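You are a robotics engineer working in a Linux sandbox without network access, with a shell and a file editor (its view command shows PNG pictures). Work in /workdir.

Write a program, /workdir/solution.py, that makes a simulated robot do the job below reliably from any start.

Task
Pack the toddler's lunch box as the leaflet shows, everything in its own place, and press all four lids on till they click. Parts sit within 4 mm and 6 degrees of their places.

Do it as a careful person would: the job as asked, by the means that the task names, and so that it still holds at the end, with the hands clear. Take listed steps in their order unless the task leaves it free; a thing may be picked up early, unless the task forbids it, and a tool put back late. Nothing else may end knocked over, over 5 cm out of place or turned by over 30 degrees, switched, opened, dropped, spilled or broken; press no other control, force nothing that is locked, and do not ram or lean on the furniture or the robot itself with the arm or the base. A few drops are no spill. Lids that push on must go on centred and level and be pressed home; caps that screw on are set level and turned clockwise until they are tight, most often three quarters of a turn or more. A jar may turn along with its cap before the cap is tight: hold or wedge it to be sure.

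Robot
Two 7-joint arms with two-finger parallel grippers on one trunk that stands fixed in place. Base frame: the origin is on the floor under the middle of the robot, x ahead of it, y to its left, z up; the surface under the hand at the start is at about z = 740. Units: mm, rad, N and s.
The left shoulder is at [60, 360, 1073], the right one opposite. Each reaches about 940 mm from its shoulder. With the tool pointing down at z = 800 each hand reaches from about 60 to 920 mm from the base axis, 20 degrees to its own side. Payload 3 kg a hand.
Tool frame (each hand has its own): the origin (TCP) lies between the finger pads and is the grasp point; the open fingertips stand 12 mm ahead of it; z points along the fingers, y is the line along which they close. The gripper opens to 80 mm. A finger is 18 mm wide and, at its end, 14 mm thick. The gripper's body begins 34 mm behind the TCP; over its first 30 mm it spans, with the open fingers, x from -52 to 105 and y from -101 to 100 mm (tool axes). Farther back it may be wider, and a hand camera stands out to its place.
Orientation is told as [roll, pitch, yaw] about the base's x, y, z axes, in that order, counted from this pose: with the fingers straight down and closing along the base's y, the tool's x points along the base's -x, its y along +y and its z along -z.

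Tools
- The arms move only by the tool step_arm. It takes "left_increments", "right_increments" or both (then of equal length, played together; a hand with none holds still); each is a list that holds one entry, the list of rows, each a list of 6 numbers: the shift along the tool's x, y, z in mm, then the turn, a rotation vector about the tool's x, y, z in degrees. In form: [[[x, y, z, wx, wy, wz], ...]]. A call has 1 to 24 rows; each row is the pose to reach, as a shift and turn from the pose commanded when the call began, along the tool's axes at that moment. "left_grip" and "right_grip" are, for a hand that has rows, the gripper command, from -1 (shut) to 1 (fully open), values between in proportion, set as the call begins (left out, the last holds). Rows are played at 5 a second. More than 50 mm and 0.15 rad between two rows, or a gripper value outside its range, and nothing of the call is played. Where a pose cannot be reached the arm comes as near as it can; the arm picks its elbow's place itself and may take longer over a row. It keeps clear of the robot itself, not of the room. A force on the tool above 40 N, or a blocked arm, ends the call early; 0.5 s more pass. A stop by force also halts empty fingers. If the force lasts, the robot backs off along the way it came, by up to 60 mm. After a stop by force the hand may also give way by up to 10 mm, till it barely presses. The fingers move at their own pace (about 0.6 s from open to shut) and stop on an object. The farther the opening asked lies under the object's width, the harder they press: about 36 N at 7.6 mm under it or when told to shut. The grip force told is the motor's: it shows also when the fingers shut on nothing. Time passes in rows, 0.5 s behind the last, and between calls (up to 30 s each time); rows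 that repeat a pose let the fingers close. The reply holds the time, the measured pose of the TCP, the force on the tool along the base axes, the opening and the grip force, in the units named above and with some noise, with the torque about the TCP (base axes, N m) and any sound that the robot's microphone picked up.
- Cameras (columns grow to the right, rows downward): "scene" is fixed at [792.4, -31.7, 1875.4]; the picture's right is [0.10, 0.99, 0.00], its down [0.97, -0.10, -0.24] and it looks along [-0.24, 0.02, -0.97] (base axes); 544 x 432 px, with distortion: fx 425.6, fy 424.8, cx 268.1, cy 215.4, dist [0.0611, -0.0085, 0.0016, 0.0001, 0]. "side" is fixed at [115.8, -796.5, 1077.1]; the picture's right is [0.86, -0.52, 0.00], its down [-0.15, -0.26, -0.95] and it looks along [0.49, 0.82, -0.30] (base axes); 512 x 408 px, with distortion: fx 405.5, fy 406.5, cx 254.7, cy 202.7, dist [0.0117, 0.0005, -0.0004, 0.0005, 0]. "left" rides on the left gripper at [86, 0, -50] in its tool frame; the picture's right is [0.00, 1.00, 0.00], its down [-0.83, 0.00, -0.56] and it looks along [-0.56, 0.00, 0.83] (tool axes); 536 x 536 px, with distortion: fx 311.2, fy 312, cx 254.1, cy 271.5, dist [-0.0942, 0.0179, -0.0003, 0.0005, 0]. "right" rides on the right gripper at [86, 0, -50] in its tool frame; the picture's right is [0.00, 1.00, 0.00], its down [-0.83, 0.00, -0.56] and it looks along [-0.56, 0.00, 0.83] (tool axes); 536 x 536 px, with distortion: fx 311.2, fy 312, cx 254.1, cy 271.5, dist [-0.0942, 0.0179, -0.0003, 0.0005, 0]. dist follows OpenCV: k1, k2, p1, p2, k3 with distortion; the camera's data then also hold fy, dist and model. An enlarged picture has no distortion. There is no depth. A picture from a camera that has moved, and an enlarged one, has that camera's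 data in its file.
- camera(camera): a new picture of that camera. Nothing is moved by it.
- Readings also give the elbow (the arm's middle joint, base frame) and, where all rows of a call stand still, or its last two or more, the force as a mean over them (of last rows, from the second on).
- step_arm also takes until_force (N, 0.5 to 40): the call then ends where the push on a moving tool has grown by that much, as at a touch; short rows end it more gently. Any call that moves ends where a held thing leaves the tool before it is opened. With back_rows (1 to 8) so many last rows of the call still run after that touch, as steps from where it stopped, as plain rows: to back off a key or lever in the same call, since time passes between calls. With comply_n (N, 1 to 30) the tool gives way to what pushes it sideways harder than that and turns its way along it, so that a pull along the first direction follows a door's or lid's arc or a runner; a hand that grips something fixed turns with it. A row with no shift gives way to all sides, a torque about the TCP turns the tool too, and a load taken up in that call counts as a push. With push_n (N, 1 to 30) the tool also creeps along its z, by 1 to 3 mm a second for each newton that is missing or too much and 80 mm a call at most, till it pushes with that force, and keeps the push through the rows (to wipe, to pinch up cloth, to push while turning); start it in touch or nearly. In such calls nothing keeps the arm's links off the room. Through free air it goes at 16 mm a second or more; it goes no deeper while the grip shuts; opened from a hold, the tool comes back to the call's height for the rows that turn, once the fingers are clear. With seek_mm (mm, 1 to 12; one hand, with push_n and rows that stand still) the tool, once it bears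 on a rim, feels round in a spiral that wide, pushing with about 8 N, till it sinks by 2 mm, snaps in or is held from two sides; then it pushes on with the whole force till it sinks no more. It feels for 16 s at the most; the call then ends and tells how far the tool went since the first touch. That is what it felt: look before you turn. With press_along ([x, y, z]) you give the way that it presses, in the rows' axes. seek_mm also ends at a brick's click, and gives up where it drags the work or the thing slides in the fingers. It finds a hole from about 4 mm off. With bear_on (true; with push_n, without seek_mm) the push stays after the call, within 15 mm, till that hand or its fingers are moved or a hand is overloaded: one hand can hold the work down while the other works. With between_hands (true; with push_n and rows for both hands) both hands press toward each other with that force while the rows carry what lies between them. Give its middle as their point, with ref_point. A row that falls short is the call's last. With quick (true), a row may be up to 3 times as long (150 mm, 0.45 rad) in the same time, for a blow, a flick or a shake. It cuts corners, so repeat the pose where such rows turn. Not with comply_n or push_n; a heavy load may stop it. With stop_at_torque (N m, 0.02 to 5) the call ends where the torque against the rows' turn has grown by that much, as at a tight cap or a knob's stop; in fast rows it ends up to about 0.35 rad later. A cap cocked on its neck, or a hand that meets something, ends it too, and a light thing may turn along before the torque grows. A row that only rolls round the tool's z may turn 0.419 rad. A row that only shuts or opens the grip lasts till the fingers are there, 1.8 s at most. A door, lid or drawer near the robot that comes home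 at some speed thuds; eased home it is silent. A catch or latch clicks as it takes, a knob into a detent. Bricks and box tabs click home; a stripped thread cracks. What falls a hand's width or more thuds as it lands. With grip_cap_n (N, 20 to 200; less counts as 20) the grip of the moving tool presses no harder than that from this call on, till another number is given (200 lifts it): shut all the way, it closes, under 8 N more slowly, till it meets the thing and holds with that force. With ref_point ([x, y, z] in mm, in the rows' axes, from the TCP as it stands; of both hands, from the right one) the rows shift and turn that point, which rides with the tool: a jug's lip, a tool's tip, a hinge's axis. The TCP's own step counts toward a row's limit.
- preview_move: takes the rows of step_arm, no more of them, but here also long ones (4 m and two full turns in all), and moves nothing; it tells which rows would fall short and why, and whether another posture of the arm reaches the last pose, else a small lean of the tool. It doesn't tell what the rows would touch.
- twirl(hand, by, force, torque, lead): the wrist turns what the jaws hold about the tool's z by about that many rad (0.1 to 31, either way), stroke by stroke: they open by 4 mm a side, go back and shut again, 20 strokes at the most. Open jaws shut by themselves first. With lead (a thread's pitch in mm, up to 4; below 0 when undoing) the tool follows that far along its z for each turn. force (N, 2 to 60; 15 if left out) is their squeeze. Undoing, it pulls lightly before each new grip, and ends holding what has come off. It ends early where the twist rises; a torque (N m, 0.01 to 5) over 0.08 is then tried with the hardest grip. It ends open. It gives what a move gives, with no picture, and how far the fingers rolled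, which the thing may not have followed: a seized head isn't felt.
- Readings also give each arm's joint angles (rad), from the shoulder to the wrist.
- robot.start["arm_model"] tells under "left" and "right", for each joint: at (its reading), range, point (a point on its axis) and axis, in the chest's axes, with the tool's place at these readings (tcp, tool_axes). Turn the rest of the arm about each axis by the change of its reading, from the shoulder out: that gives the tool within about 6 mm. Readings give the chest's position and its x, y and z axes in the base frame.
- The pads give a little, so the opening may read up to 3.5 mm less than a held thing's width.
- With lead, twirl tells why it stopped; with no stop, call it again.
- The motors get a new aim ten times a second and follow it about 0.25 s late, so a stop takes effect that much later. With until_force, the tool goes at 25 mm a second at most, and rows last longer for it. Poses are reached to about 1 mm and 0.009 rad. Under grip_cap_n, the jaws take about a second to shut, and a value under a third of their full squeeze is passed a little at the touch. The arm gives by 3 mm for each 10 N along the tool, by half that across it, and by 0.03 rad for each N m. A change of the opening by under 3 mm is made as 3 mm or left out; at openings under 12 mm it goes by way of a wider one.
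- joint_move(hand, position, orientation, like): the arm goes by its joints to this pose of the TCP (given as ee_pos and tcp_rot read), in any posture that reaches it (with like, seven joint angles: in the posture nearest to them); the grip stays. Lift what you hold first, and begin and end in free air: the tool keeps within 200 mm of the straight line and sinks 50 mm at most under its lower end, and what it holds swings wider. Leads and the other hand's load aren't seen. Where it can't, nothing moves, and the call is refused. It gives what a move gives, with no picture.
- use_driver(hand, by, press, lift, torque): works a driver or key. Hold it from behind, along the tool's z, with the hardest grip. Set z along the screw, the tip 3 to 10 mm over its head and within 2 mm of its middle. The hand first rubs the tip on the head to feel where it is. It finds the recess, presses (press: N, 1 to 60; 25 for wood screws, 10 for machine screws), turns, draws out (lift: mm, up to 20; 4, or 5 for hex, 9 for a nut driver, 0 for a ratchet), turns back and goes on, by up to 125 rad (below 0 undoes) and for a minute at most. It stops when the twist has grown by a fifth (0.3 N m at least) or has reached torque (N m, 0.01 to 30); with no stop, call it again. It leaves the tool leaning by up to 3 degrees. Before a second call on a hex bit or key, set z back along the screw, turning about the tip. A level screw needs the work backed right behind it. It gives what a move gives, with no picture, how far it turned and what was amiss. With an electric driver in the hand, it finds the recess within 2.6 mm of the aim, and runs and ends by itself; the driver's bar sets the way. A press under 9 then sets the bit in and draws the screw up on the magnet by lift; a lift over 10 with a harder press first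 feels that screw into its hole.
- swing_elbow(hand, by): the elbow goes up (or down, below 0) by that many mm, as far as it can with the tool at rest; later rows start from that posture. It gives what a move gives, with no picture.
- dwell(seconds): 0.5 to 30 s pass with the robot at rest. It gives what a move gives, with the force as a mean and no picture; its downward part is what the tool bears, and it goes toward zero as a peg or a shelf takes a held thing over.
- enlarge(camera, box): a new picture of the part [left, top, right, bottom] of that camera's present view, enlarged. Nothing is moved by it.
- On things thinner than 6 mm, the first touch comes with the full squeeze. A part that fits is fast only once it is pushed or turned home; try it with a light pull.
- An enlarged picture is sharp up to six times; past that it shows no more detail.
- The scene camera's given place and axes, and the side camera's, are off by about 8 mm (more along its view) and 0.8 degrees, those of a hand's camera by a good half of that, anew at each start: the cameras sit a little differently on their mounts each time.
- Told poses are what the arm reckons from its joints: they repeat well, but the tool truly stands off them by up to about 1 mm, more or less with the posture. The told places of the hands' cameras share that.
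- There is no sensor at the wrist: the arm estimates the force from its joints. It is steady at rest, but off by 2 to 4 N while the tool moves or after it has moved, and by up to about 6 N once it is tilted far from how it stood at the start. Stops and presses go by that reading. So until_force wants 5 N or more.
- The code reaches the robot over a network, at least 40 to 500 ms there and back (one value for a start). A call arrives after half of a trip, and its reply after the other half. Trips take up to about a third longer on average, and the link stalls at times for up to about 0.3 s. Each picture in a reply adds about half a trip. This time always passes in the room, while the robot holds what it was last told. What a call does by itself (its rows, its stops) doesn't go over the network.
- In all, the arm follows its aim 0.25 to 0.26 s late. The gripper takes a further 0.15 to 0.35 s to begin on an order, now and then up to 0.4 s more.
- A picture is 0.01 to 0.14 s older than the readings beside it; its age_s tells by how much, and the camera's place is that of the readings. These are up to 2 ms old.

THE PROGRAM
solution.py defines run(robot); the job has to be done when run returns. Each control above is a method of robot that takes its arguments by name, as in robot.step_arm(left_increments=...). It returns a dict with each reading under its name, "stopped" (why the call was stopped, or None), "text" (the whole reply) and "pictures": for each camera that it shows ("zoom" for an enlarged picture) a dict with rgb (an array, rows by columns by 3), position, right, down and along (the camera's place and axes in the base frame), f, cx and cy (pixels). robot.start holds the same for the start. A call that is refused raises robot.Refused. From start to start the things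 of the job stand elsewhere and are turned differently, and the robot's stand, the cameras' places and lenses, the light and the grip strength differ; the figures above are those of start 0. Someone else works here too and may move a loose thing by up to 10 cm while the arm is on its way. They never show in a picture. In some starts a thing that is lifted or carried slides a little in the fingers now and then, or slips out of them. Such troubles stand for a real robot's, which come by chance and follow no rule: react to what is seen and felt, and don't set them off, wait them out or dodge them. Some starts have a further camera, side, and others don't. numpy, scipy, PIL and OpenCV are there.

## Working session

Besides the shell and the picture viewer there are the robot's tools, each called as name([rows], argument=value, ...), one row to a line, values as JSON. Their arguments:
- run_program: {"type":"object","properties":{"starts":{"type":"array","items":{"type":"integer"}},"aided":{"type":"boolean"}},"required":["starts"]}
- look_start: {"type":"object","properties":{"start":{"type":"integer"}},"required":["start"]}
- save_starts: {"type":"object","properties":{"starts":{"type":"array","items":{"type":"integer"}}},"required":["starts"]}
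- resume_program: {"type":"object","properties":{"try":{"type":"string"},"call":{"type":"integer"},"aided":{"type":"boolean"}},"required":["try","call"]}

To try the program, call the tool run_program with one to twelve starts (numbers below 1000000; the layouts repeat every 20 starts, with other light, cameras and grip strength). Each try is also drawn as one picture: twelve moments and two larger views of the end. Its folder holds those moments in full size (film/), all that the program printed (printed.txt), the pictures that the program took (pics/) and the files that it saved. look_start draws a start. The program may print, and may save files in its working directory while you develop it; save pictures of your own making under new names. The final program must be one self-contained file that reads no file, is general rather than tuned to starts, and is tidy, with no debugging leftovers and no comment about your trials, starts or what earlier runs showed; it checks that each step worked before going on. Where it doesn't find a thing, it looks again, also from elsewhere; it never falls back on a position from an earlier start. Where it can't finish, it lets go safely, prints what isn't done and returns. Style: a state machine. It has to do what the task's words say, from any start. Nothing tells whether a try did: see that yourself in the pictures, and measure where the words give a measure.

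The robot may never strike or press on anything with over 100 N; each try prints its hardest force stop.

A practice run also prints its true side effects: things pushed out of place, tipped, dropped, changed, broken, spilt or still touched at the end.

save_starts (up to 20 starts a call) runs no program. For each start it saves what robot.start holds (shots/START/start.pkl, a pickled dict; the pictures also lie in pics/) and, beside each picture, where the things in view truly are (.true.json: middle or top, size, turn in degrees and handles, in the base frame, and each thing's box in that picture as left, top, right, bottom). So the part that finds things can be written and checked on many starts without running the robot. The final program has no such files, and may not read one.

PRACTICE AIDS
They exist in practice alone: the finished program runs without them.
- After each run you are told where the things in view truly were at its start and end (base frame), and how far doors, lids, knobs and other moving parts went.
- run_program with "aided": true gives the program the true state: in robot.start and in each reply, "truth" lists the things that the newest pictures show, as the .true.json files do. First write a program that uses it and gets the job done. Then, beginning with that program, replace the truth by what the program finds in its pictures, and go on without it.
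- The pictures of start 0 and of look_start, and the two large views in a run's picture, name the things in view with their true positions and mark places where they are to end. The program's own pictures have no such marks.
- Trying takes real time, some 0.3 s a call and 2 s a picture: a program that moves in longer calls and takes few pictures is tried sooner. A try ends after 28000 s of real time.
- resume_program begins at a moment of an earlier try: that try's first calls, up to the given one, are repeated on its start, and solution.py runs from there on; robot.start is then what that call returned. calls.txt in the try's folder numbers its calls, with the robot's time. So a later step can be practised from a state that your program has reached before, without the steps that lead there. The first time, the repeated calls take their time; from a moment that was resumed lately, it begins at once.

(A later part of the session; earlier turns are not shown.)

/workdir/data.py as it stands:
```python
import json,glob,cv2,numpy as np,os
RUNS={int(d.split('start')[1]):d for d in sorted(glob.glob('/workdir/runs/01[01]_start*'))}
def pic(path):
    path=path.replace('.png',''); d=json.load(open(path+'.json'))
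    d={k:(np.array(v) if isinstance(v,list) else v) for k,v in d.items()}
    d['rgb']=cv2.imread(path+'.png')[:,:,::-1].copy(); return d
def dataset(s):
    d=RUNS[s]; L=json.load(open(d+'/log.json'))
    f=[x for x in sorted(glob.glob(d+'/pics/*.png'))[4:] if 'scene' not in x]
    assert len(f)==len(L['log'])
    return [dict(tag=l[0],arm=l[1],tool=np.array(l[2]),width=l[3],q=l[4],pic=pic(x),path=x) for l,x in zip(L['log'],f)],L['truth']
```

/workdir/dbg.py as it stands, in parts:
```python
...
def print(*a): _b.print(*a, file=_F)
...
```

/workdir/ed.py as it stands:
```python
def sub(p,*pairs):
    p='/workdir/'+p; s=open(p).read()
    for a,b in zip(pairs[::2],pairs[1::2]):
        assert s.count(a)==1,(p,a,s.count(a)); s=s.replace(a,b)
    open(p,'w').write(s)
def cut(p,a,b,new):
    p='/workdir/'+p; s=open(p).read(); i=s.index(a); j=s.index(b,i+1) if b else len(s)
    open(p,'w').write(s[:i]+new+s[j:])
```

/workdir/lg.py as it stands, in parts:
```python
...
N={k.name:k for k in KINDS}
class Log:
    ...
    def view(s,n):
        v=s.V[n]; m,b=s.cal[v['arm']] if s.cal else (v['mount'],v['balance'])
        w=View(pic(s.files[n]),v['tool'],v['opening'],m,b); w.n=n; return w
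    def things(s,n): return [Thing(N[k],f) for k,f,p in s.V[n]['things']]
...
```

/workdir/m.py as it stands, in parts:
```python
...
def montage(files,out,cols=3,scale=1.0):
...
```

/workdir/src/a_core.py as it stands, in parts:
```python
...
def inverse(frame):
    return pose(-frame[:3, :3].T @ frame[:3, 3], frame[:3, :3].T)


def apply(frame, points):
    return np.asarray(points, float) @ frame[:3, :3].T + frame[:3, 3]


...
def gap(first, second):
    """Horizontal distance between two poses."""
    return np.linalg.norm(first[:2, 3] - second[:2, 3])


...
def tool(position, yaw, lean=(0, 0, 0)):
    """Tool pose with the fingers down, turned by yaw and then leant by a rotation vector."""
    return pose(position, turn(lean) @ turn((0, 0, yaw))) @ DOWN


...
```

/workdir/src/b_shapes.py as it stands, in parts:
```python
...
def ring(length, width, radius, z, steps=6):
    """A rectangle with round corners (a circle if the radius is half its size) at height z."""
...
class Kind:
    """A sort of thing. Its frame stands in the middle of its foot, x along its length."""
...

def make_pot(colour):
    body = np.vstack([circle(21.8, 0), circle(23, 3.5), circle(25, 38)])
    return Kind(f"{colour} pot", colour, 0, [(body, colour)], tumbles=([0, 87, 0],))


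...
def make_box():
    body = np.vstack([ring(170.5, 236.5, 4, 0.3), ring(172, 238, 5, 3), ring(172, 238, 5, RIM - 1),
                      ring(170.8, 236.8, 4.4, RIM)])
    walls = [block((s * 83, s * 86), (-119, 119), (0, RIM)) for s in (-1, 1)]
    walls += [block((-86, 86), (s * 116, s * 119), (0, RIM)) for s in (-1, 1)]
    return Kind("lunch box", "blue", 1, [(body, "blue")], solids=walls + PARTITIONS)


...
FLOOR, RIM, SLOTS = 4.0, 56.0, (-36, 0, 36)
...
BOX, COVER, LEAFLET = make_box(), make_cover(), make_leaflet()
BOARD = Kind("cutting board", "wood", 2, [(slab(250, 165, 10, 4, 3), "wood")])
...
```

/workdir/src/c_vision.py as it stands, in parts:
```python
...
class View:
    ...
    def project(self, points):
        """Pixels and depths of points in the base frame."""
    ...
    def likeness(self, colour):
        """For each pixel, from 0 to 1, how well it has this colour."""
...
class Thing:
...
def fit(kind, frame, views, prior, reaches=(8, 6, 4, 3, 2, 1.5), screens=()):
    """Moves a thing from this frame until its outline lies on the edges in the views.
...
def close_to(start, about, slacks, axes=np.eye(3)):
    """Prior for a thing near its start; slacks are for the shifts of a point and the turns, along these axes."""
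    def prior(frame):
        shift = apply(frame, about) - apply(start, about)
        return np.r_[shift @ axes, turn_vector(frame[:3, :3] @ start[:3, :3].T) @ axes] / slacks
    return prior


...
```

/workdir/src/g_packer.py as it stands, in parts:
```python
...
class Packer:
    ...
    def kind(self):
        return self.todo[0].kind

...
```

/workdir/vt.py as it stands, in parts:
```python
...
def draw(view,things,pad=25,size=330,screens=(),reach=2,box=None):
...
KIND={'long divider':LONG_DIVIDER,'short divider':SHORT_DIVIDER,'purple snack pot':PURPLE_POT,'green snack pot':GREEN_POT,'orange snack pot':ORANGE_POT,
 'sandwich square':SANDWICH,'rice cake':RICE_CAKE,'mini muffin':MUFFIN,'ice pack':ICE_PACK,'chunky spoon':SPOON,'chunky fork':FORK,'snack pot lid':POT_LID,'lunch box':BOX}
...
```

View /workdir/a.png

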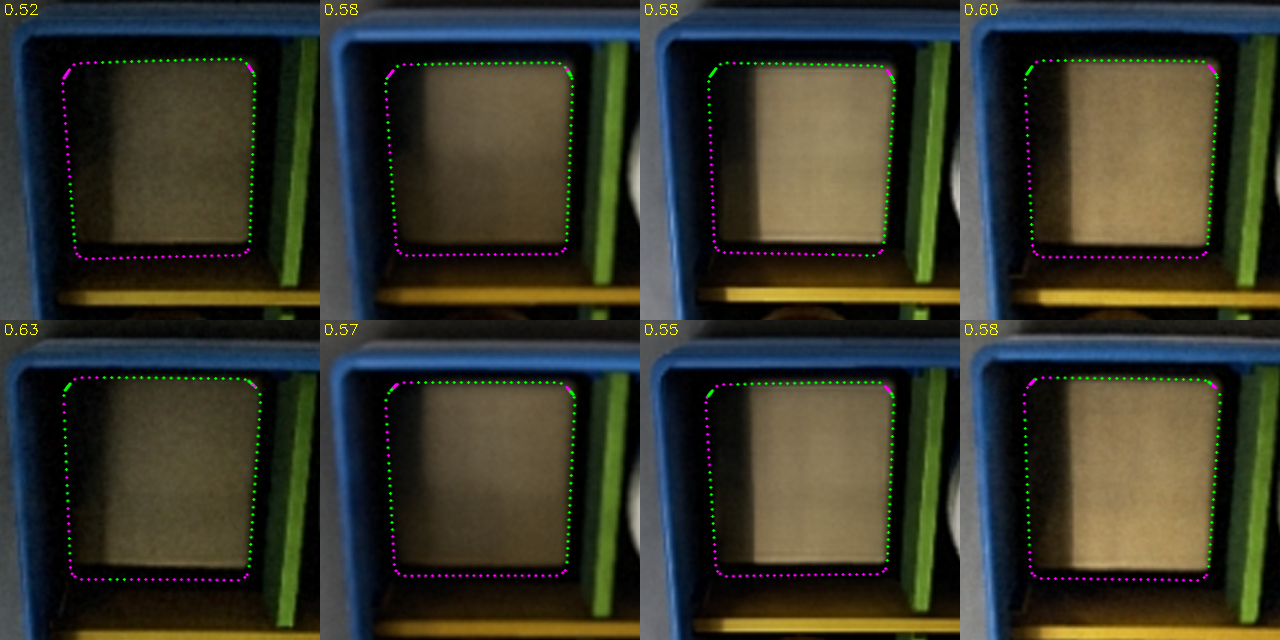

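```bash
cd /workdir; python st.py 020; python - <<'EOF'
from ed import *
sub('src/b_shapes.py','''def make_pot(colour):''','''def crown(kind):
    """A thing as it looks in a compartment, where its sides are in the dark."""
    tops = [(points[points[:, 2] > points[:, 2].max() - 3.8], colour) for points, colour in kind.hulls]
    return Kind(kind.name, kind.colour, kind.symmetry, tops)


def make_pot(colour):''')
EOF
cat > u7.py <<'EOF'
from lg import *
import collections,sys
R=collections.defaultdict(list)
for d in sorted(glob.glob('runs/015_start*')+glob.glob('runs/02*_start*')):
    if not os.path.exists(d+'/log.pkl'): continue
    L=Log(d[5:])
    for f in L.fits:
        if f[0] not in('measure','check') or f[1] in ('box lid','pot lid'): continue
        k=N[f[1]]; n=f[5][0]; v=L.view(n); m=apply(f[2],k.middle)
        T=[t for t in L.V[n]['truth'] if KIND.get(t['name']) is k]; B=[t for t in L.V[n]['truth'] if t['name']=='lunch box']
        if not T or not B: continue
        t=min(T,key=lambda t:np.linalg.norm(m-t['centre']))
        if np.linalg.norm(m-t['centre'])>9: continue
        box=[g for g in L.fits if g[0]=='follow_box' and g[5][0]==n][0][3]; be=box[:2,3]-B[0]['centre'][:2]
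        scr=[x for x in L.things(n) if np.linalg.norm(x.middle-m)>8 and x.kind not in(LEAFLET,BOARD) and gap(x.frame,f[2])<200]
        prior=close_to(f[2],k.middle,(5,5,.5,.005,.005,.1)); row=[]
        for s in (k,crown(k)):
            g=fit(s,f[2],[v],prior,(8,5,3,2,1.5),scr); e=apply(g.frame,k.middle)[:2]-t['centre'][:2]-be
            row+=[g.score,np.linalg.norm(e)]
        R[k.name.split()[-1]].append(row)
for k,v in R.items():
    v=np.array(v); b=np.where(v[:,0]>v[:,2],v[:,1],v[:,3])
    print('%-9s n%2d whole s%.2f/%.2f e%.1f/%.1f  crown s%.2f/%.2f e%.1f/%.1f  best e%.1f/%.1f'%(k,len(v),v[:,0].min(),np.median(v[:,0]),np.median(v[:,1]),v[:,1].max(),v[:,2].min(),np.median(v[:,2]),np.median(v[:,3]),v[:,3].max(),np.median(b),b.max()))
EOF
python u7.py
```

```text
long divider   n  5 score min 0.80 med 0.99 | off med 0.6 max 1.2 | true med 0.9 top [0.9 1.  1. ] yaw max 0.0 | hand min 0.97 med 1.00
short divider  n 10 score min 0.85 med 0.97 | off med 0.7 max 2.0 | true med 0.7 top [1.  1.4 1.7] yaw max 1.0 | hand min 0.92 med 0.97
pot            n 15 score min 0.80 med 0.87 | off med 0.6 max 4.2 | true med 1.0 top [1.7 1.8 4.6] yaw max 0.0 | hand min 0.81 med 0.88
pot lid        n 18 score min 0.96 med 1.00 | off med 1.4 max 4.6 | true med 1.8 top [2.1 2.8 2.8] yaw max 0.0 | hand min 0.71 med 0.88
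muffin         n  7 score min 0.66 med 0.77 | off med 0.9 max 2.9 | true med 1.3 top [2.5 2.5 2.5] yaw max 0.0 | hand min 0.80 med 0.90
rice cake      n 10 score min 0.77 med 0.85 | off med 0.8 max 2.2 | true med 1.1 top [1.4 1.6 2.1] yaw max 0.0 | hand min 0.62 med 0.73
sandwich       n 14 score min 0.52 med 0.61 | off med 0.6 max 4.0 | true med 1.3 top [3.5 3.7 4.3] yaw max 1.0 | hand min 0.75 med 0.83
fork           n  6 score min 0.54 med 0.58 | off med 1.2 max 3.7 | true med 1.3 top [1.6 2.2 2.6] yaw max 1.0 | hand min 0.67 med 0.74
spoon          n  6 score min 0.49 med 0.52 | off med 1.5 max 2.6 | true med 1.6 top [2.5 2.7 3.7] yaw max 1.0 | hand min 0.79 med 0.86
ice pack       n  5 score min 0.82 med 0.94 | off med 0.9 max 3.6 | true med 1.4 top [1.4 1.6 3.6] yaw max 0.0 | hand min 0.82 med 0.85
box lid        n  4 score min 1.00 med 1.00 | off med 2.1 max 4.8 | true med nan top [0. 0. 0.] yaw max nan | hand min 0.78 med 0.95
divider   n34 whole s0.77/0.97 e0.9/2.2  crown s0.77/0.98 e0.8/2.7  best e0.8/2.7
pot       n33 whole s0.62/0.78 e0.6/1.1  crown s0.64/0.88 e0.6/1.1  best e0.6/1.1
muffin    n12 whole s0.66/0.78 e0.8/1.6  crown s0.25/0.38 e1.0/6.3  best e0.8/1.6
cake      n20 whole s0.52/0.82 e0.7/2.5  crown s0.54/0.84 e0.7/2.6  best e0.7/2.6
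sandwich  n24 whole s0.52/0.72 e0.7/4.2  crown s0.54/0.75 e1.2/2.4  best e1.1/3.9
fork      n10 whole s0.51/0.60 e0.9/1.9  crown s0.53/0.64 e0.9/1.6  best e0.9/1.6
spoon     n10 whole s0.49/0.52 e1.2/2.0  crown s0.47/0.52 e1.0/1.7  best e1.1/1.7
pack      n 9 whole s0.54/0.83 e1.0/2.7  crown s0.57/0.83 e0.7/3.1  best e0.7/2.9
```

```bash
cd /workdir; python - <<'EOF'
from lg import *
ims=[]
for run,name,i in (('020_start49','sandwich',0),('020_start59','sandwich',0),('020_start55','sandwich',2),('015_start41','sandwich',0),('020_start55','spoon',0),('020_start49','fork',0),('020_start59','spoon',0),('020_start59','ice pack',0)):
    L=Log(run); f=[f for f in L.fits if f[0] in('measure','check') and f[1]==name][i]; k=N[name]
    v=L.view(f[5][0]); m=apply(f[2],k.middle); scr=[x for x in L.things(v.n) if np.linalg.norm(x.middle-m)>8 and x.kind is not LEAFLET and x.kind is not BOARD]
    g=fit(crown(k),f[2],[v],close_to(f[2],k.middle,(5,5,.5,.005,.005,.1)),(8,5,3,2,1.5),scr)
    v.raw=(255*(v.raw/255.)**.6).astype('u1')
    ims.append(draw(v,[g],screens=scr,size=320,box=(*v.project(m[None])[0][0],55 if name=='sandwich' else 85)))
montage(ims,'a.png',4,1)
EOF
```

```text
(no output)
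```

View /workdir/a.png

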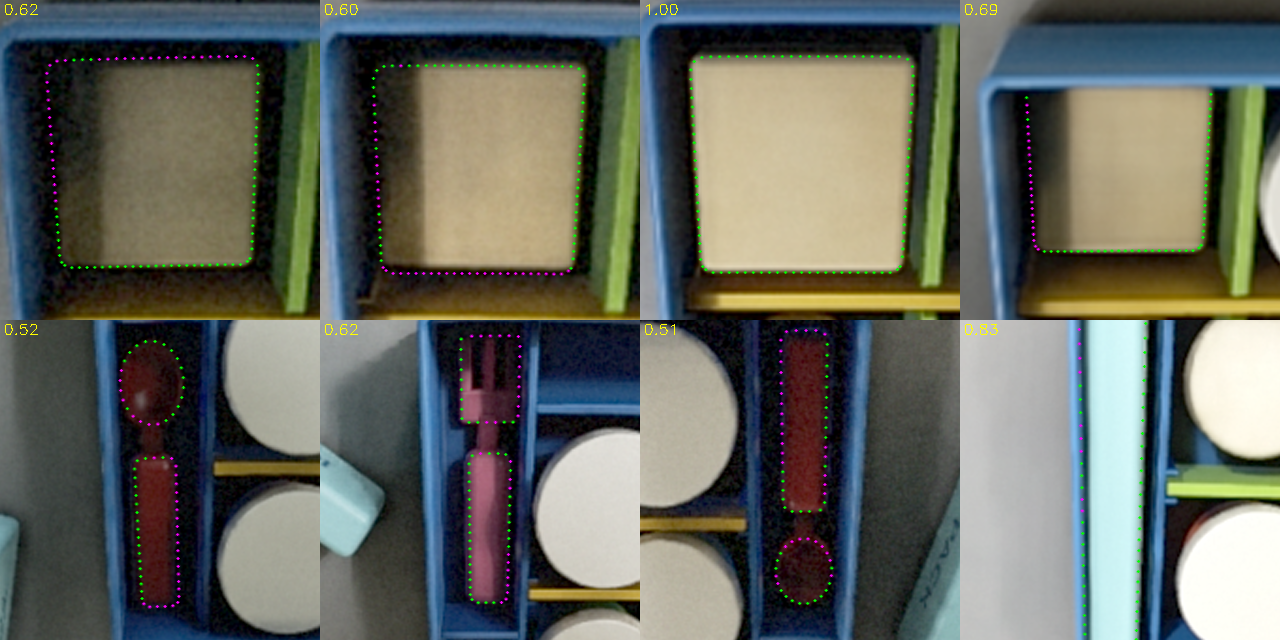

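```bash
cd /workdir; python - <<'EOF'
from ed import *
sub('src/b_shapes.py','.max() - 3.8]','.max() - 0.6]')
sub('u7.py',"for s in (k,crown(k)):","for s,re in ((crown(k),(8,5,3,2,1.5)),(crown(k),(8,5,4,3.5))):","(8,5,3,2,1.5),scr); e","re,scr); e")
EOF
python u7.py
```

```text
divider   n34 whole s0.77/0.98 e0.8/2.7  crown s0.96/0.99 e0.8/2.6  best e0.8/2.6
pot       n33 whole s0.64/0.88 e0.6/1.1  crown s0.64/0.88 e0.5/1.2  best e0.5/1.2
muffin    n12 whole s0.35/0.44 e1.0/2.0  crown s0.31/0.56 e0.9/1.5  best e0.9/1.5
cake      n20 whole s0.61/0.76 e0.6/1.7  crown s0.54/0.80 e0.6/1.1  best e0.6/1.2
sandwich  n24 whole s0.57/0.85 e0.9/1.4  crown s0.81/0.95 e0.6/1.1  best e0.6/1.1
fork      n10 whole s0.49/0.58 e0.6/1.3  crown s0.44/0.58 e0.5/1.1  best e0.5/1.1
spoon     n10 whole s0.47/0.67 e0.6/2.1  crown s0.48/0.69 e0.7/1.8  best e0.8/1.8
pack      n 9 whole s0.44/0.51 e2.0/3.6  crown s0.42/0.69 e1.5/3.5  best e1.5/3.6
```

```bash
cd /workdir; python - <<'EOF'
from lg import *
ims=[]
for run,n in (('020_start59',416),('020_start51',375),('020_start51',355),('015_start43',61)):
    L=Log(run); v=L.view(n); f=[g for g in L.fits if g[0]=='follow_box' and g[5][0]==n][0]; h=[g for g in L.fits if g[0]=='load_in_hand' and g[5][0]==n][0]
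    v.raw=(255*(v.raw/255.)**.7).astype('u1')
    ims.append(draw(v,[Thing(BOX,f[3],f[4])],screens=[Thing(N[h[1]],h[3])],size=500,box=(268,268,268)))
montage(ims,'a.png',2,1)
EOF
```

```text
(no output)
```

View /workdir/a.png

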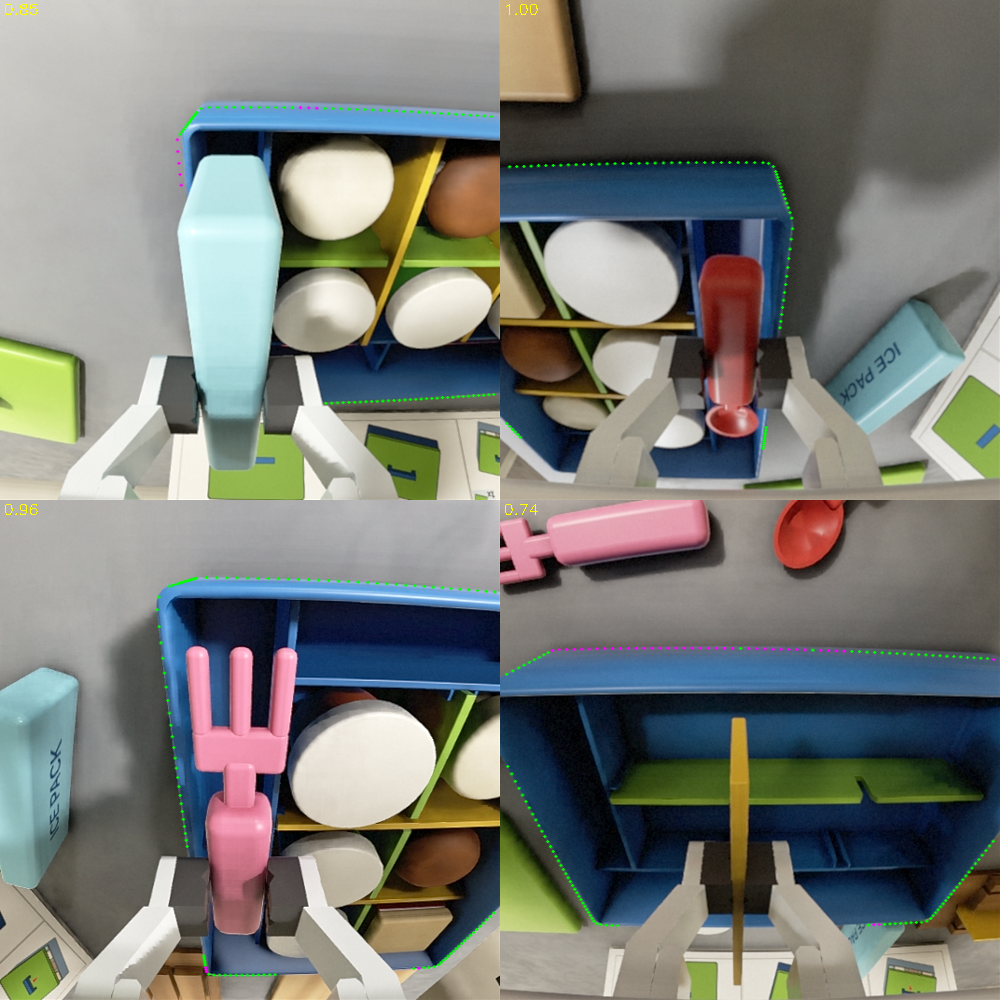

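```bash
cd /workdir; cat > u8.py <<'EOF'
from lg import *
S=[]
for d in sorted(glob.glob('runs/015_start*')+glob.glob('runs/02*_start*')):
    if not os.path.exists(d+'/log.pkl'): continue
    L=Log(d[5:]); F=[g for g in L.fits if g[0]=='follow_box']
    for a,g,b in zip(F,F[1:],F[2:]):
        n=g[5][0]
        if L.V[n]['state']!='aim' or L.V[a[5][0]]['state']!='check' or L.V[b[5][0]]['state']!='check': continue
        if gap(a[3],b[3])>1.2: continue
        h=[x for x in L.fits if x[0]=='load_in_hand' and x[5][0]==n][0]
        v=L.view(n); v.likeness('blue'); v.hsv=None if 0 else v.hsv
        S.append((v,L.view(b[5][0]),b[3],Thing(N[h[1]],h[3]),L.things(n),d[5:]))
    if len(S)>130: break
print(len(S))
def box(i0,z0,z1,top=0.6):
    body=np.vstack([ring(172-2*i0,238-2*i0,5-min(i0,4),z0),ring(172,238,5,z1),ring(172,238,5,RIM-1),ring(172-2*top,238-2*top,4.4,RIM)])
    return Kind('b','blue',1,[(body,'blue')])
def ev(K,sl=1):
    E=[];sc=[]
    for v,w,fr,h,_,_ in S:
        ref=fit(K,fr,[w],close_to(fr,np.zeros(3),(1,1,.3,.001,.001,.01)),(2.5,1.5))
        g=fit(K,ref.frame,[v],close_to(ref.frame,np.zeros(3),(sl,sl,.3,.001,.001,.01)),(6,4,2.5,1.5),[h])
        p=apply(inverse(fr),h.middle); e=apply(g.frame,p)-apply(ref.frame,p)
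        E.append((e@v.tool[:3,:3])[:2]); sc.append((g.score,ref.score))
    E=np.array(E); return 'mean%s sd%s p95 %.2f max %.2f scores %s'%(E.mean(0).round(2),np.array2string(E.std(0),precision=2),np.percentile(np.linalg.norm(E,axis=1),95),np.linalg.norm(E,axis=1).max(),np.array2string(np.mean(sc,0),precision=3))
if __name__=='__main__':
  np.set_printoptions(precision=2)
  for p in ((.75,.3,3),(.75,1.5,3),(0,0,1),(0,1.5,2),(1.5,1,5),(.75,2.5,4),(.75,.3,3,1.2),(.75,.3,3,0)):
    print(p,ev(box(*p)),flush=True)
EOF
python u8.py
```

```text
129
(0.75, 0.3, 3) mean[0.09 0.2 ] sd[0.35 0.31] p95 0.93 max 1.18 scores [0.972 0.989]
(0.75, 1.5, 3) mean[0.14 0.2 ] sd[0.35 0.31] p95 0.93 max 1.35 scores [0.974 0.989]
(0, 0, 1) mean[-0.14  0.19] sd[0.39 0.33] p95 1.02 max 1.23 scores [0.969 0.99 ]
(0, 1.5, 2) mean[0.  0.2] sd[0.34 0.31] p95 0.88 max 1.04 scores [0.97 0.99]
(1.5, 1, 5) mean[0.31 0.22] sd[0.43 0.36] p95 1.19 max 2.13 scores [0.974 0.988]
(0.75, 2.5, 4) mean[0.23 0.21] sd[0.38 0.33] p95 1.00 max 1.67 scores [0.975 0.989]
(0.75, 0.3, 3, 1.2) mean[0.06 0.16] sd[0.39 0.3 ] p95 0.85 max 1.27 scores [0.974 0.99 ]
(0.75, 0.3, 3, 0) mean[-0.05  0.24] sd[0.44 0.38] p95 1.04 max 1.41 scores [0.973 0.989]
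```

```bash
cd /workdir; python - <<'EOF'
from ed import *
sub('src/b_shapes.py','''np.vstack([ring(170.5, 236.5, 4, 0.3), ring(172, 238, 5, 3), ring(172, 238, 5, RIM - 1),
                      ring(170.8, 236.8, 4.4, RIM)])''','''np.vstack([ring(172, 238, 5, 1.3), ring(172, 238, 5, RIM - 1), ring(170.6, 236.6, 4.4, RIM)])''')
EOF
cat > u9.py <<'EOF'
from lg import *
np.set_printoptions(precision=2)
S=[]
for d in sorted(glob.glob('runs/015_start*')+glob.glob('runs/02*_start*')):
    if not os.path.exists(d+'/log.pkl'): continue
    L=Log(d[5:]); F=[g for g in L.fits if g[0]=='follow_box']
    for a,g,b in zip(F,F[1:],F[2:]):
        n=g[5][0]
        if L.V[n]['state']!='aim': continue
        c=[x for x in F if x[5][0]>n and L.V[x[5][0]]['state']=='check']
        if not c: continue
        h=[x for x in L.fits if x[0]=='load_in_hand' and x[5][0]==n][0]
        S.append((L.view(n),g[2],c[0][3],Thing(N[h[1]],h[3]),d[5:]+' %d %s'%(n,h[1])))
print(len(S))
for sl,re in ((1,(6,4,2.5,1.5)),(1,(3,2,1.5)),(.6,(3,2,1.5)),(.4,(3,2,1.5)),(.4,(6,4,2.5,1.5)),(.01,(2,))):
    E=[]
    for v,f0,ref,h,tag in S:
        g=fit(BOX,f0,[v],close_to(f0,np.zeros(3),(sl,sl,.3,.001,.001,.005*sl)),re,[h]); p=apply(inverse(ref),h.middle)
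        E.append((np.linalg.norm((apply(g.frame,p)-apply(ref,p))[:2]),g.score,tag))
    e=np.array([x[0] for x in E]); print(sl,re,'med %.2f p95 %.2f'%(np.median(e),np.percentile(e,95)),['%.1f s%.2f %s'%x for x in sorted(E)[-4:]],flush=True)
EOF
python u9.py
```

```text
174
1 (6, 4, 2.5, 1.5) med 0.44 p95 0.98 ['1.6 s1.00 020_start51 375 spoon', '1.8 s0.98 015_start48 153 pot lid', '2.1 s0.99 020_start52 364 spoon', '2.9 s0.84 020_start59 416 ice pack']
1 (3, 2, 1.5) med 0.44 p95 0.93 ['1.1 s0.96 015_start47 374 sandwich', '1.6 s1.00 020_start51 375 spoon', '1.8 s0.98 015_start48 153 pot lid', '2.1 s0.99 020_start52 364 spoon']
0.6 (3, 2, 1.5) med 0.44 p95 0.92 ['1.0 s0.72 015_start43 61 short divider', '1.6 s1.00 020_start51 375 spoon', '1.8 s0.98 015_start48 153 pot lid', '2.1 s1.00 020_start52 364 spoon']
0.4 (3, 2, 1.5) med 0.44 p95 1.01 ['1.3 s0.62 020_start55 381 fork', '1.6 s1.00 020_start51 375 spoon', '1.8 s0.98 015_start48 153 pot lid', '2.0 s0.99 020_start52 364 spoon']
0.4 (6, 4, 2.5, 1.5) med 0.44 p95 1.01 ['1.3 s0.62 020_start55 381 fork', '1.6 s1.00 020_start51 375 spoon', '1.8 s0.98 015_start48 153 pot lid', '2.0 s0.99 020_start52 364 spoon']
0.01 (2,) med 0.57 p95 1.81 ['2.2 s0.94 020_start55 269 muffin', '2.4 s0.57 020_start55 293 rice cake', '2.5 s0.55 020_start51 375 spoon', '2.6 s0.35 020_start55 143 orange pot']
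```

```bash
cd /workdir; ls; wc -l src/*.py; cat build.sh
```

```text
a.png
b.png
bak
board.png
build.sh
c.png
col.py
collect.py
cover.png
data.py
dbg.py
dbg.txt
devlib.py
ed.py
geo.py
leaf.png
leaf.py
leafref.png
lg.py
m.py
meas.py
meas2.py
pics
rep.py
runs
sh.py
shots
shp.py
shp2.py
solution.py
src
st.py
start0
t1.py
t10.py
t2.py
t3.py
t4.py
t5.py
t6.py
t7.py
t8.py
t9.py
tr.py
u1.py
u2.py
u3.py
u4.py
u5.py
u6.py
u7.py
u8.py
u9.py
vt.py
world20.pkl
world21.pkl
world22.pkl
world23.pkl
world24.pkl
world25.pkl
world26.pkl
world27.pkl
world28.pkl
world29.pkl
world31.pkl
world34.pkl
world38.pkl
  241 src/a_core.py
  154 src/b_shapes.py
  323 src/c_vision.py
  153 src/d_search.py
  330 src/e_plan.py
  166 src/f_bench.py
  393 src/g_packer.py
 1760 total
#!/bin/bash
# build.sh [final | resume RUNDIR CALL]
cd /workdir
cat src/*.py > solution.py
if [ "$1" != final ]; then
  if [ "$1" = resume ]; then python -c "
import pickle;z=pickle.load(open('runs/$2/log.pkl','rb'))['snaps'];print('RESUME=(%r,%d)'%(pickle.dumps(z[$3]).hex(),$3))" >> solution.py; fi
  cat dbg.py >> solution.py
fi
python -c "import runpy;runpy.run_path('solution.py')" && wc -l solution.py
```

```bash
cd /workdir; cat src/a_core.py
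```

```text
"""Packs a toddler's lunch box as its leaflet shows, with two arms and their hand cameras.

The program is a state machine (class Packer). It calibrates both hand cameras on the box,
surveys the table, and takes each part through find, plan, grasp, carry, set, press and check.
Poses are 4 x 4 matrices in the base frame; lengths are in mm, angles in rad, forces in N.
"""
from contextlib import suppress
from dataclasses import dataclass, field
from functools import lru_cache
from itertools import product

import cv2
import numpy as np
from scipy.spatial.transform import Rotation

TABLE = 740.0
DEG = np.pi / 180
UP = np.array([0.0, 0.0, 1.0])


# ----------------------------------------------------------------------------- geometry

def turn(vector):
    """Rotation matrix of a rotation vector."""
    return cv2.Rodrigues(np.asarray(vector, float))[0]


def turn_vector(matrix):
    return Rotation.from_matrix(matrix).as_rotvec()


def pose(position=(0, 0, 0), rotation=None):
    result = np.eye(4)
    result[:3, 3] = position
    if rotation is not None:
        result[:3, :3] = rotation
    return result


def level(x, y, z, yaw=0.0):
    return pose((x, y, z), turn((0, 0, yaw)))


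def inverse(frame):
    return pose(-frame[:3, :3].T @ frame[:3, 3], frame[:3, :3].T)


def apply(frame, points):
    return np.asarray(points, float) @ frame[:3, :3].T + frame[:3, 3]


def shifted(frame, shift):
    return pose(frame[:3, 3] + shift, frame[:3, :3])


def raised_to(frame, height):
    return shifted(frame, UP * (height - frame[2, 3]))


def unit(vector):
    return vector / (np.linalg.norm(vector, axis=-1, keepdims=True) + 1e-12)


def wrap(angle, period=2 * np.pi):
    return (angle + period / 2) % period - period / 2


def lean_of(axis):
    """The horizontal rotation vector that takes the vertical to this axis."""
    across = np.array([-axis[1], axis[0], 0.0])
    return unit(across) * np.arctan2(np.linalg.norm(across), axis[2])


def tilt_of(frame):
    return np.arccos(np.clip(frame[2, 2], -1, 1))


def yaw_of(frame):
    upright = turn(-lean_of(frame[:3, 2])) @ frame[:3, :3]
    return np.arctan2(upright[1, 0], upright[0, 0])


def gap(first, second):
    """Horizontal distance between two poses."""
    return np.linalg.norm(first[:2, 3] - second[:2, 3])


def angle_between(first, second):
    return np.arccos(np.clip((np.trace(first[:3, :3].T @ second[:3, :3]) - 1) / 2, -1, 1))


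def disc(radius):
    return cv2.getStructuringElement(cv2.MORPH_ELLIPSE, (2 * radius + 1,) * 2)


DOWN = pose(rotation=np.diag([-1.0, 1.0, -1.0]))


def tool(position, yaw, lean=(0, 0, 0)):
    """Tool pose with the fingers down, turned by yaw and then leant by a rotation vector."""
    return pose(position, turn(lean) @ turn((0, 0, yaw))) @ DOWN


# ----------------------------------------------------------------------------- arms

STILL = [0.0] * 6
FINGERTIP = 12.0            # ahead of the TCP
OUT_OF_REACH = "out of reach"


class Fault(Exception):
    """A step did not work; the state machine decides what follows."""


class Arm:
    """One arm: what it can reach, its straight moves and its gripper."""

    HAND, WRIST, UPPER_ARM, FOREARM, SPAN = 207.0, 88.0, 327.0, 393.0, 715.0
    ELBOW_ROOM = 290.0      # kept from the other hand's home

    def __init__(self, robot, name, readings):
        self.robot, self.name, self.readings = robot, name, readings
        self.side = 1 if name == "left" else -1
        self.shoulder = np.array([60.0, 360.0 * self.side, 1073.0])
        self.home = tool((380, 440 * self.side, 1060), 0)
        self.mount, self.balance = np.zeros(6), np.ones(3)      # its camera's pose error and colour cast
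        self.handicap = 0.0                                     # added to the cost of its plans
        self.clicked = False

    def read(self, key):
        return self.readings[f"{self.name}_{key}"]

    @property
    def pose(self):
        rotation = Rotation.from_euler("xyz", self.read("tcp_rot")).as_matrix()
        return pose(self.read("ee_pos"), rotation) @ DOWN

    @property
    def opening(self):
        return self.read("grip_width")

    @property
    def wound(self):
        """How far the upper arm has crept round its own axis."""
        return abs(self.read("joint angles")[2])

    def bearing(self, position):
        offset = position - self.shoulder
        return np.arctan2(offset[1], offset[0])

    def twist(self, frame):
        """The hand's turn from the middle of the last joint's range."""
        return wrap(yaw_of(frame @ DOWN) - self.bearing(frame[:3, 3]) + self.side * 45 * DEG)

    def reserve(self, frame):
        """How much farther the arm could stretch at this pose."""
        axis = frame[:3, 2]
        offset = frame[:3, 3] - self.HAND * axis - self.shoulder
        along = offset @ axis
        across = np.sqrt(max(offset @ offset - along ** 2, 0))
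        return self.SPAN - np.hypot(along, across - self.WRIST)

    def wrist_bend(self, frame):
        """About how far the hand is bent in from the line of the forearm."""
        offset = frame[:3, 3] - self.HAND * frame[:3, 2] - self.shoulder
        outward = unit(offset * (1, 1, 0))
        across, rise = offset @ outward - self.WRIST, offset[2]
        span = np.hypot(across, rise)
        opening = np.arccos(np.clip((self.FOREARM ** 2 + span ** 2 - self.UPPER_ARM ** 2) / (2 * self.FOREARM * span), -1, 1))
        return 78 * DEG + np.arctan2(rise, across) - opening - np.arcsin(frame[:3, 2] @ outward)

    def reaches(self, frame):
        return (0 < self.reserve(frame) < 540 and abs(self.twist(frame)) < 157 * DEG
                and self.wrist_bend(frame) > -22 * DEG
                and np.linalg.norm(frame[:2, 3] * (1, -1) - self.home[:2, 3]) > self.ELBOW_ROOM)

    def within_reach(self, frame):
        """The pose, drawn in towards the shoulder as far as need be."""
        inward = unit((self.shoulder - frame[:3, 3]) * (1, 1, 0))
        nearer = (shifted(frame, distance * inward) for distance in range(0, 300, 10))
        return next((near for near in nearer if self.reaches(near) and self.reserve(near) > 12), frame)

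    def line(self, start, end, step):
        """Poses from start to end, turning the way that the last joint allows."""
        ends = []
        for frame in (start, end):
            yaw = self.twist(frame) + self.bearing(frame[:3, 3]) - self.side * 45 * DEG
            ends.append(np.r_[frame[:3, 3], yaw, lean_of(-frame[:3, 2])])
        change = ends[1] - ends[0]
        angle = abs(change[3]) + np.linalg.norm(change[4:])
        count = int(np.ceil(max(np.linalg.norm(change[:3]) / step, angle / 0.135, 1)))
        values = ends[0] + np.arange(1, count + 1)[:, None] / count * change
        return [tool(value[:3], value[3], value[4:]) for value in values]

    def rows(self, frames):
        steps = inverse(self.pose) @ np.array(frames)
        return [[*map(float, step[:3, 3]), *map(float, turn_vector(step[:3, :3]) / DEG)] for step in steps]

    def call(self, rows, opening=None, **options):
        if opening is not None:
            options[f"{self.name}_grip"] = float(np.clip(opening / 40 - 1, -1, 1))
        reply = self.robot.step_arm(**{f"{self.name}_increments": [rows]}, **options)
        self.readings.update(reply)
        self.clicked |= "snap" in reply["text"].partition("heard")[2]
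        return reply

    def move(self, *goals, step=45.0, **options):
        """Goes through the goals in straight lines; returns why it stopped early, or None."""
        frames, start = [], self.pose
        for goal in goals:
            frames += self.line(start, goal, step)
            start = goal
        frames.append(start)
        for first in range(0, len(frames), 24):
            reply = self.call(self.rows(frames[first:first + 24]), **options)
            if reply["stopped"]:
                return reply["stopped"]
            if OUT_OF_REACH in reply["text"] and np.linalg.norm(
                    self.pose[:3, 3] - frames[first:first + 24][-1][:3, 3]) > 3:
                return OUT_OF_REACH
        return None

    def grip(self, opening, rows=3):
        """Drives the jaws to this opening with the arm at rest."""
        if self.call([STILL] * rows, opening)["stopped"]:
            self.call([STILL] * rows)

    def holds(self):
        """Whether the jaws press on something. The press on soft food is faint, so it is felt several times."""
        for _ in range(4):
            if self.read("grip_force") > 0.5 and self.opening > 1.5:
                return True
            self.readings.update(self.robot.dwell(seconds=0.5))
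        return False

    def unwind(self):
        """Brings the joints back to their plain posture; the hand has to be at home."""
        plain = [0.25 * self.side, -0.7, 0.0, 2.73, 0.0, 1.1, 0.25 * self.side]
        with suppress(self.robot.Refused):
            self.readings.update(self.robot.joint_move(
                hand=self.name, position=self.read("ee_pos"), orientation=self.read("tcp_rot"), like=plain))
```

```bash
cd /workdir; cat src/b_shapes.py
```

```text
# ----------------------------------------------------------------------------- the parts

def ring(length, width, radius, z, steps=6):
    """A rectangle with round corners (a circle if the radius is half its size) at height z."""
    angles = np.linspace(0, np.pi / 2, steps)
    corners = []
    for quarter, (sx, sy) in enumerate([(1, 1), (-1, 1), (-1, -1), (1, -1)]):
        a = angles + quarter * np.pi / 2
        corners.append(np.c_[sx * (length / 2 - radius) + radius * np.cos(a),
                             sy * (width / 2 - radius) + radius * np.sin(a), np.full(steps, z)])
    return np.vstack(corners)


def circle(radius, z):
    return ring(2 * radius, 2 * radius, radius, z, 13)


def slab(length, width, height, corner, edge, at=(0, 0, 0)):
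    """Surface points of an upright block or disc with rounded edges, its foot at `at`."""
    rings = []
    for angle in np.linspace(0, np.pi / 2, 4):
        inset, rise = edge * (1 - np.cos(angle)), edge * (1 - np.sin(angle))
        for z in (rise, height - rise):
            rings.append(ring(length - 2 * inset, width - 2 * inset, max(corner - inset, 0), z,
                              13 if corner > 10 else 4))
    return np.vstack(rings) + at


def block(x, y, z):
    """The eight corners of a block given by its extents."""
    return np.array([(a, b, c) for a in x for b in y for c in z], float)


def lying(points, rotation):
    """The frame of a body that is turned by a rotation vector and rests on the level z = 0."""
    frame = pose(rotation=turn(rotation))
    placed = apply(frame, points)
    return shifted(frame, -np.r_[(placed.min(0) + placed.max(0))[:2] / 2, placed[:, 2].min()])


@dataclass(eq=False)
class Kind:
    """A sort of thing. Its frame stands in the middle of its foot, x along its length."""
    name: str
    colour: str
    symmetry: int                               # equal turns about z; 0 for round
    hulls: list                                 # convex bodies that show: (points, colour)
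    faces: list = field(default_factory=list)   # flat faces, anticlockwise: (points, colour)
    solids: list = None                         # convex bodies that hide things and stop the hand
    count: int = 1
    falls: tuple = ()                           # turns to the other ways in which it may be lying
    tumbles: tuple = ()                         # and to those in which it may land when dropped

    def __post_init__(self):
        self.solids = self.solids or [points for points, _ in self.hulls]
        self.points = np.vstack([points for points, _ in self.hulls])
        self.centres = [(points.min(0) + points.max(0)) / 2 for points, _ in self.hulls]
        self.size = np.ptp(self.points, axis=0)
        self.middle = np.array([0, 0, self.size[2] / 2])
        self.rests = [np.eye(4)] + [lying(self.points, np.array(fall) * DEG) for fall in self.falls]
        self.landings = self.rests + [lying(self.points, np.array(fall) * DEG) for fall in self.tumbles]


def squeezed(kind, width):
    """A soft thing as it looks between jaws that leave it this width."""
    scale = (1, min(width / kind.size[1], 1), 1)
    hulls, faces = ([(points * scale, colour) for points, colour in parts] for parts in (kind.hulls, kind.faces))
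    return Kind(kind.name, kind.colour, kind.symmetry, hulls, faces)


def crown(kind):
    """A thing as it looks in a compartment, where its sides are in the dark."""
    tops = [(points[points[:, 2] > points[:, 2].max() - 0.6], colour) for points, colour in kind.hulls]
    return Kind(kind.name, kind.colour, kind.symmetry, tops)


def make_pot(colour):
    body = np.vstack([circle(21.8, 0), circle(23, 3.5), circle(25, 38)])
    return Kind(f"{colour} pot", colour, 0, [(body, colour)], tumbles=([0, 87, 0],))


def make_disc(name, diameter, height, edge, count):
    return Kind(name, "white", 0, [(slab(diameter, diameter, height, diameter / 2, edge), "white")],
                [(circle(diameter / 2 - 0.15, height - 0.7 * edge), "white")], count=count)


def make_divider(name, colour, length, count):
    body = np.vstack([ring(length - 8, 3.4, 0, 0, 1), ring(length, 3.4, 0, 5, 1), ring(length, 3.4, 0, 36, 1)])
    return Kind(name, colour, 2, [(body, colour)], count=count, tumbles=([90, 0, 0],))


def make_fork():
    handle, head = slab(63, 16.5, 15.5, 3.3, 3.3, (-20.5, 0, 0)), slab(30, 22, 4, 1.5, 1.5, (37, 0, 4.8))
    return Kind("fork", "pink", 1, [(handle, "pink"), (head, "pink")])


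def make_spoon():
    handle = slab(63, 16.5, 15.5, 3.3, 3.3, (-20.5, 0, 0))
    bowl = [circle(12 * np.cos(a), 9.3 - 6.7 * np.sin(a)) * (1.2, 1, 1) + (37.3, 0, 0) for a in (0, 0.4, 0.8, 1.2)]
    return Kind("spoon", "red", 1, [(handle, "red"), (np.vstack(bowl), "red")])


def make_sandwich():
    jam = np.array([[25, -22, 9.7], [25, 22, 9.7], [25, 22, 14], [25, -22, 14]])
    faces = [(apply(level(0, 0, 0, k * np.pi / 2), jam), "jam") for k in range(4)]
    return Kind("sandwich", "bread", 4, [(slab(50, 50, 22, 3, 2.5), "bread")], faces, count=2)


def make_muffin():
    dome = [circle(25.3 * np.cos(a), 25.5 + 16 * np.sin(a)) for a in np.radians([0, 15, 30, 45, 60, 75, 88])]
    case = np.vstack([circle(17.8, 0), circle(24.3, 25.3)])
    return Kind("muffin", "brown", 0, [(np.vstack(dome), "brown"), (case, "white")], falls=([0, 75, 0],))


def make_box():
    body = np.vstack([ring(172, 238, 5, 1.3), ring(172, 238, 5, RIM - 1), ring(170.6, 236.6, 4.4, RIM)])
    walls = [block((s * 83, s * 86), (-119, 119), (0, RIM)) for s in (-1, 1)]
    walls += [block((-86, 86), (s * 116, s * 119), (0, RIM)) for s in (-1, 1)]
    return Kind("lunch box", "blue", 1, [(body, "blue")], solids=walls + PARTITIONS)


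def make_cover():
    plate = slab(245.5, 180, 13, 8, 5)
    return Kind("box lid", "lime", 2, [(plate, "lime")], solids=[plate, block((-45, 45), (-7, 7), (13, 38))])


def make_leaflet():
    """It leans back from its foot, along its own y."""
    sheet = np.array([(x, 150 * k, 2 + 265 * k) for x in (-210.5, 210.5) for k in (0, 1)])
    steps = [block((-208, 208), (2.5 * k + 4, 155), (0, 4.5 * k + 4.5)) for k in range(60)]
    return Kind("leaflet", "white", 1, [(sheet, "white")], solids=steps)


FLOOR, RIM, SLOTS = 4.0, 56.0, (-36, 0, 36)
PARTITIONS = [block((47, 50), (-116, 116), (0, 40)), block((-83, 47), (-90, -87), (0, 40)),
              block((50, 83), (-1.5, 1.5), (0, 40))]
BOX, COVER, LEAFLET = make_box(), make_cover(), make_leaflet()
BOARD = Kind("cutting board", "wood", 2, [(slab(250, 165, 10, 4, 3), "wood")])
RACK = Kind("rack", "tan", 2, [(slab(170, 106, 6, 1, 1), "tan")],
            solids=[block((-85, 85), (-53, 53), (0, 6))] + [
                block((-50, 50), (y + s * 3, y + s * 9), (0, 17)) for y in SLOTS for s in (-1, 1)])
LONG_DIVIDER = make_divider("long divider", "lime", 201, 1)
SHORT_DIVIDER = make_divider("short divider", "yellow", 128, 2)
ORANGE_POT, GREEN_POT, PURPLE_POT = (make_pot(colour) for colour in ("orange", "green", "purple"))
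POT_LID = make_disc("pot lid", 56.7, 11.3, 1.5, 3)
RICE_CAKE = make_disc("rice cake", 50, 16, 2.8, 2)
SANDWICH, MUFFIN, FORK, SPOON = make_sandwich(), make_muffin(), make_fork(), make_spoon()
ICE_PACK = Kind("ice pack", "ice", 2, [(slab(118.3, 20.2, 45.6, 3.7, 3.7), "ice")], tumbles=([90, 0, 0],))
SUPPORTS, DIVIDERS = (BOARD, RACK), (LONG_DIVIDER, SHORT_DIVIDER)
PARTS = (LONG_DIVIDER, SHORT_DIVIDER, ORANGE_POT, GREEN_POT, PURPLE_POT, POT_LID, RICE_CAKE, SANDWICH, MUFFIN,
         FORK, SPOON, ICE_PACK)
KINDS = (BOX, LEAFLET, COVER) + SUPPORTS + PARTS
```

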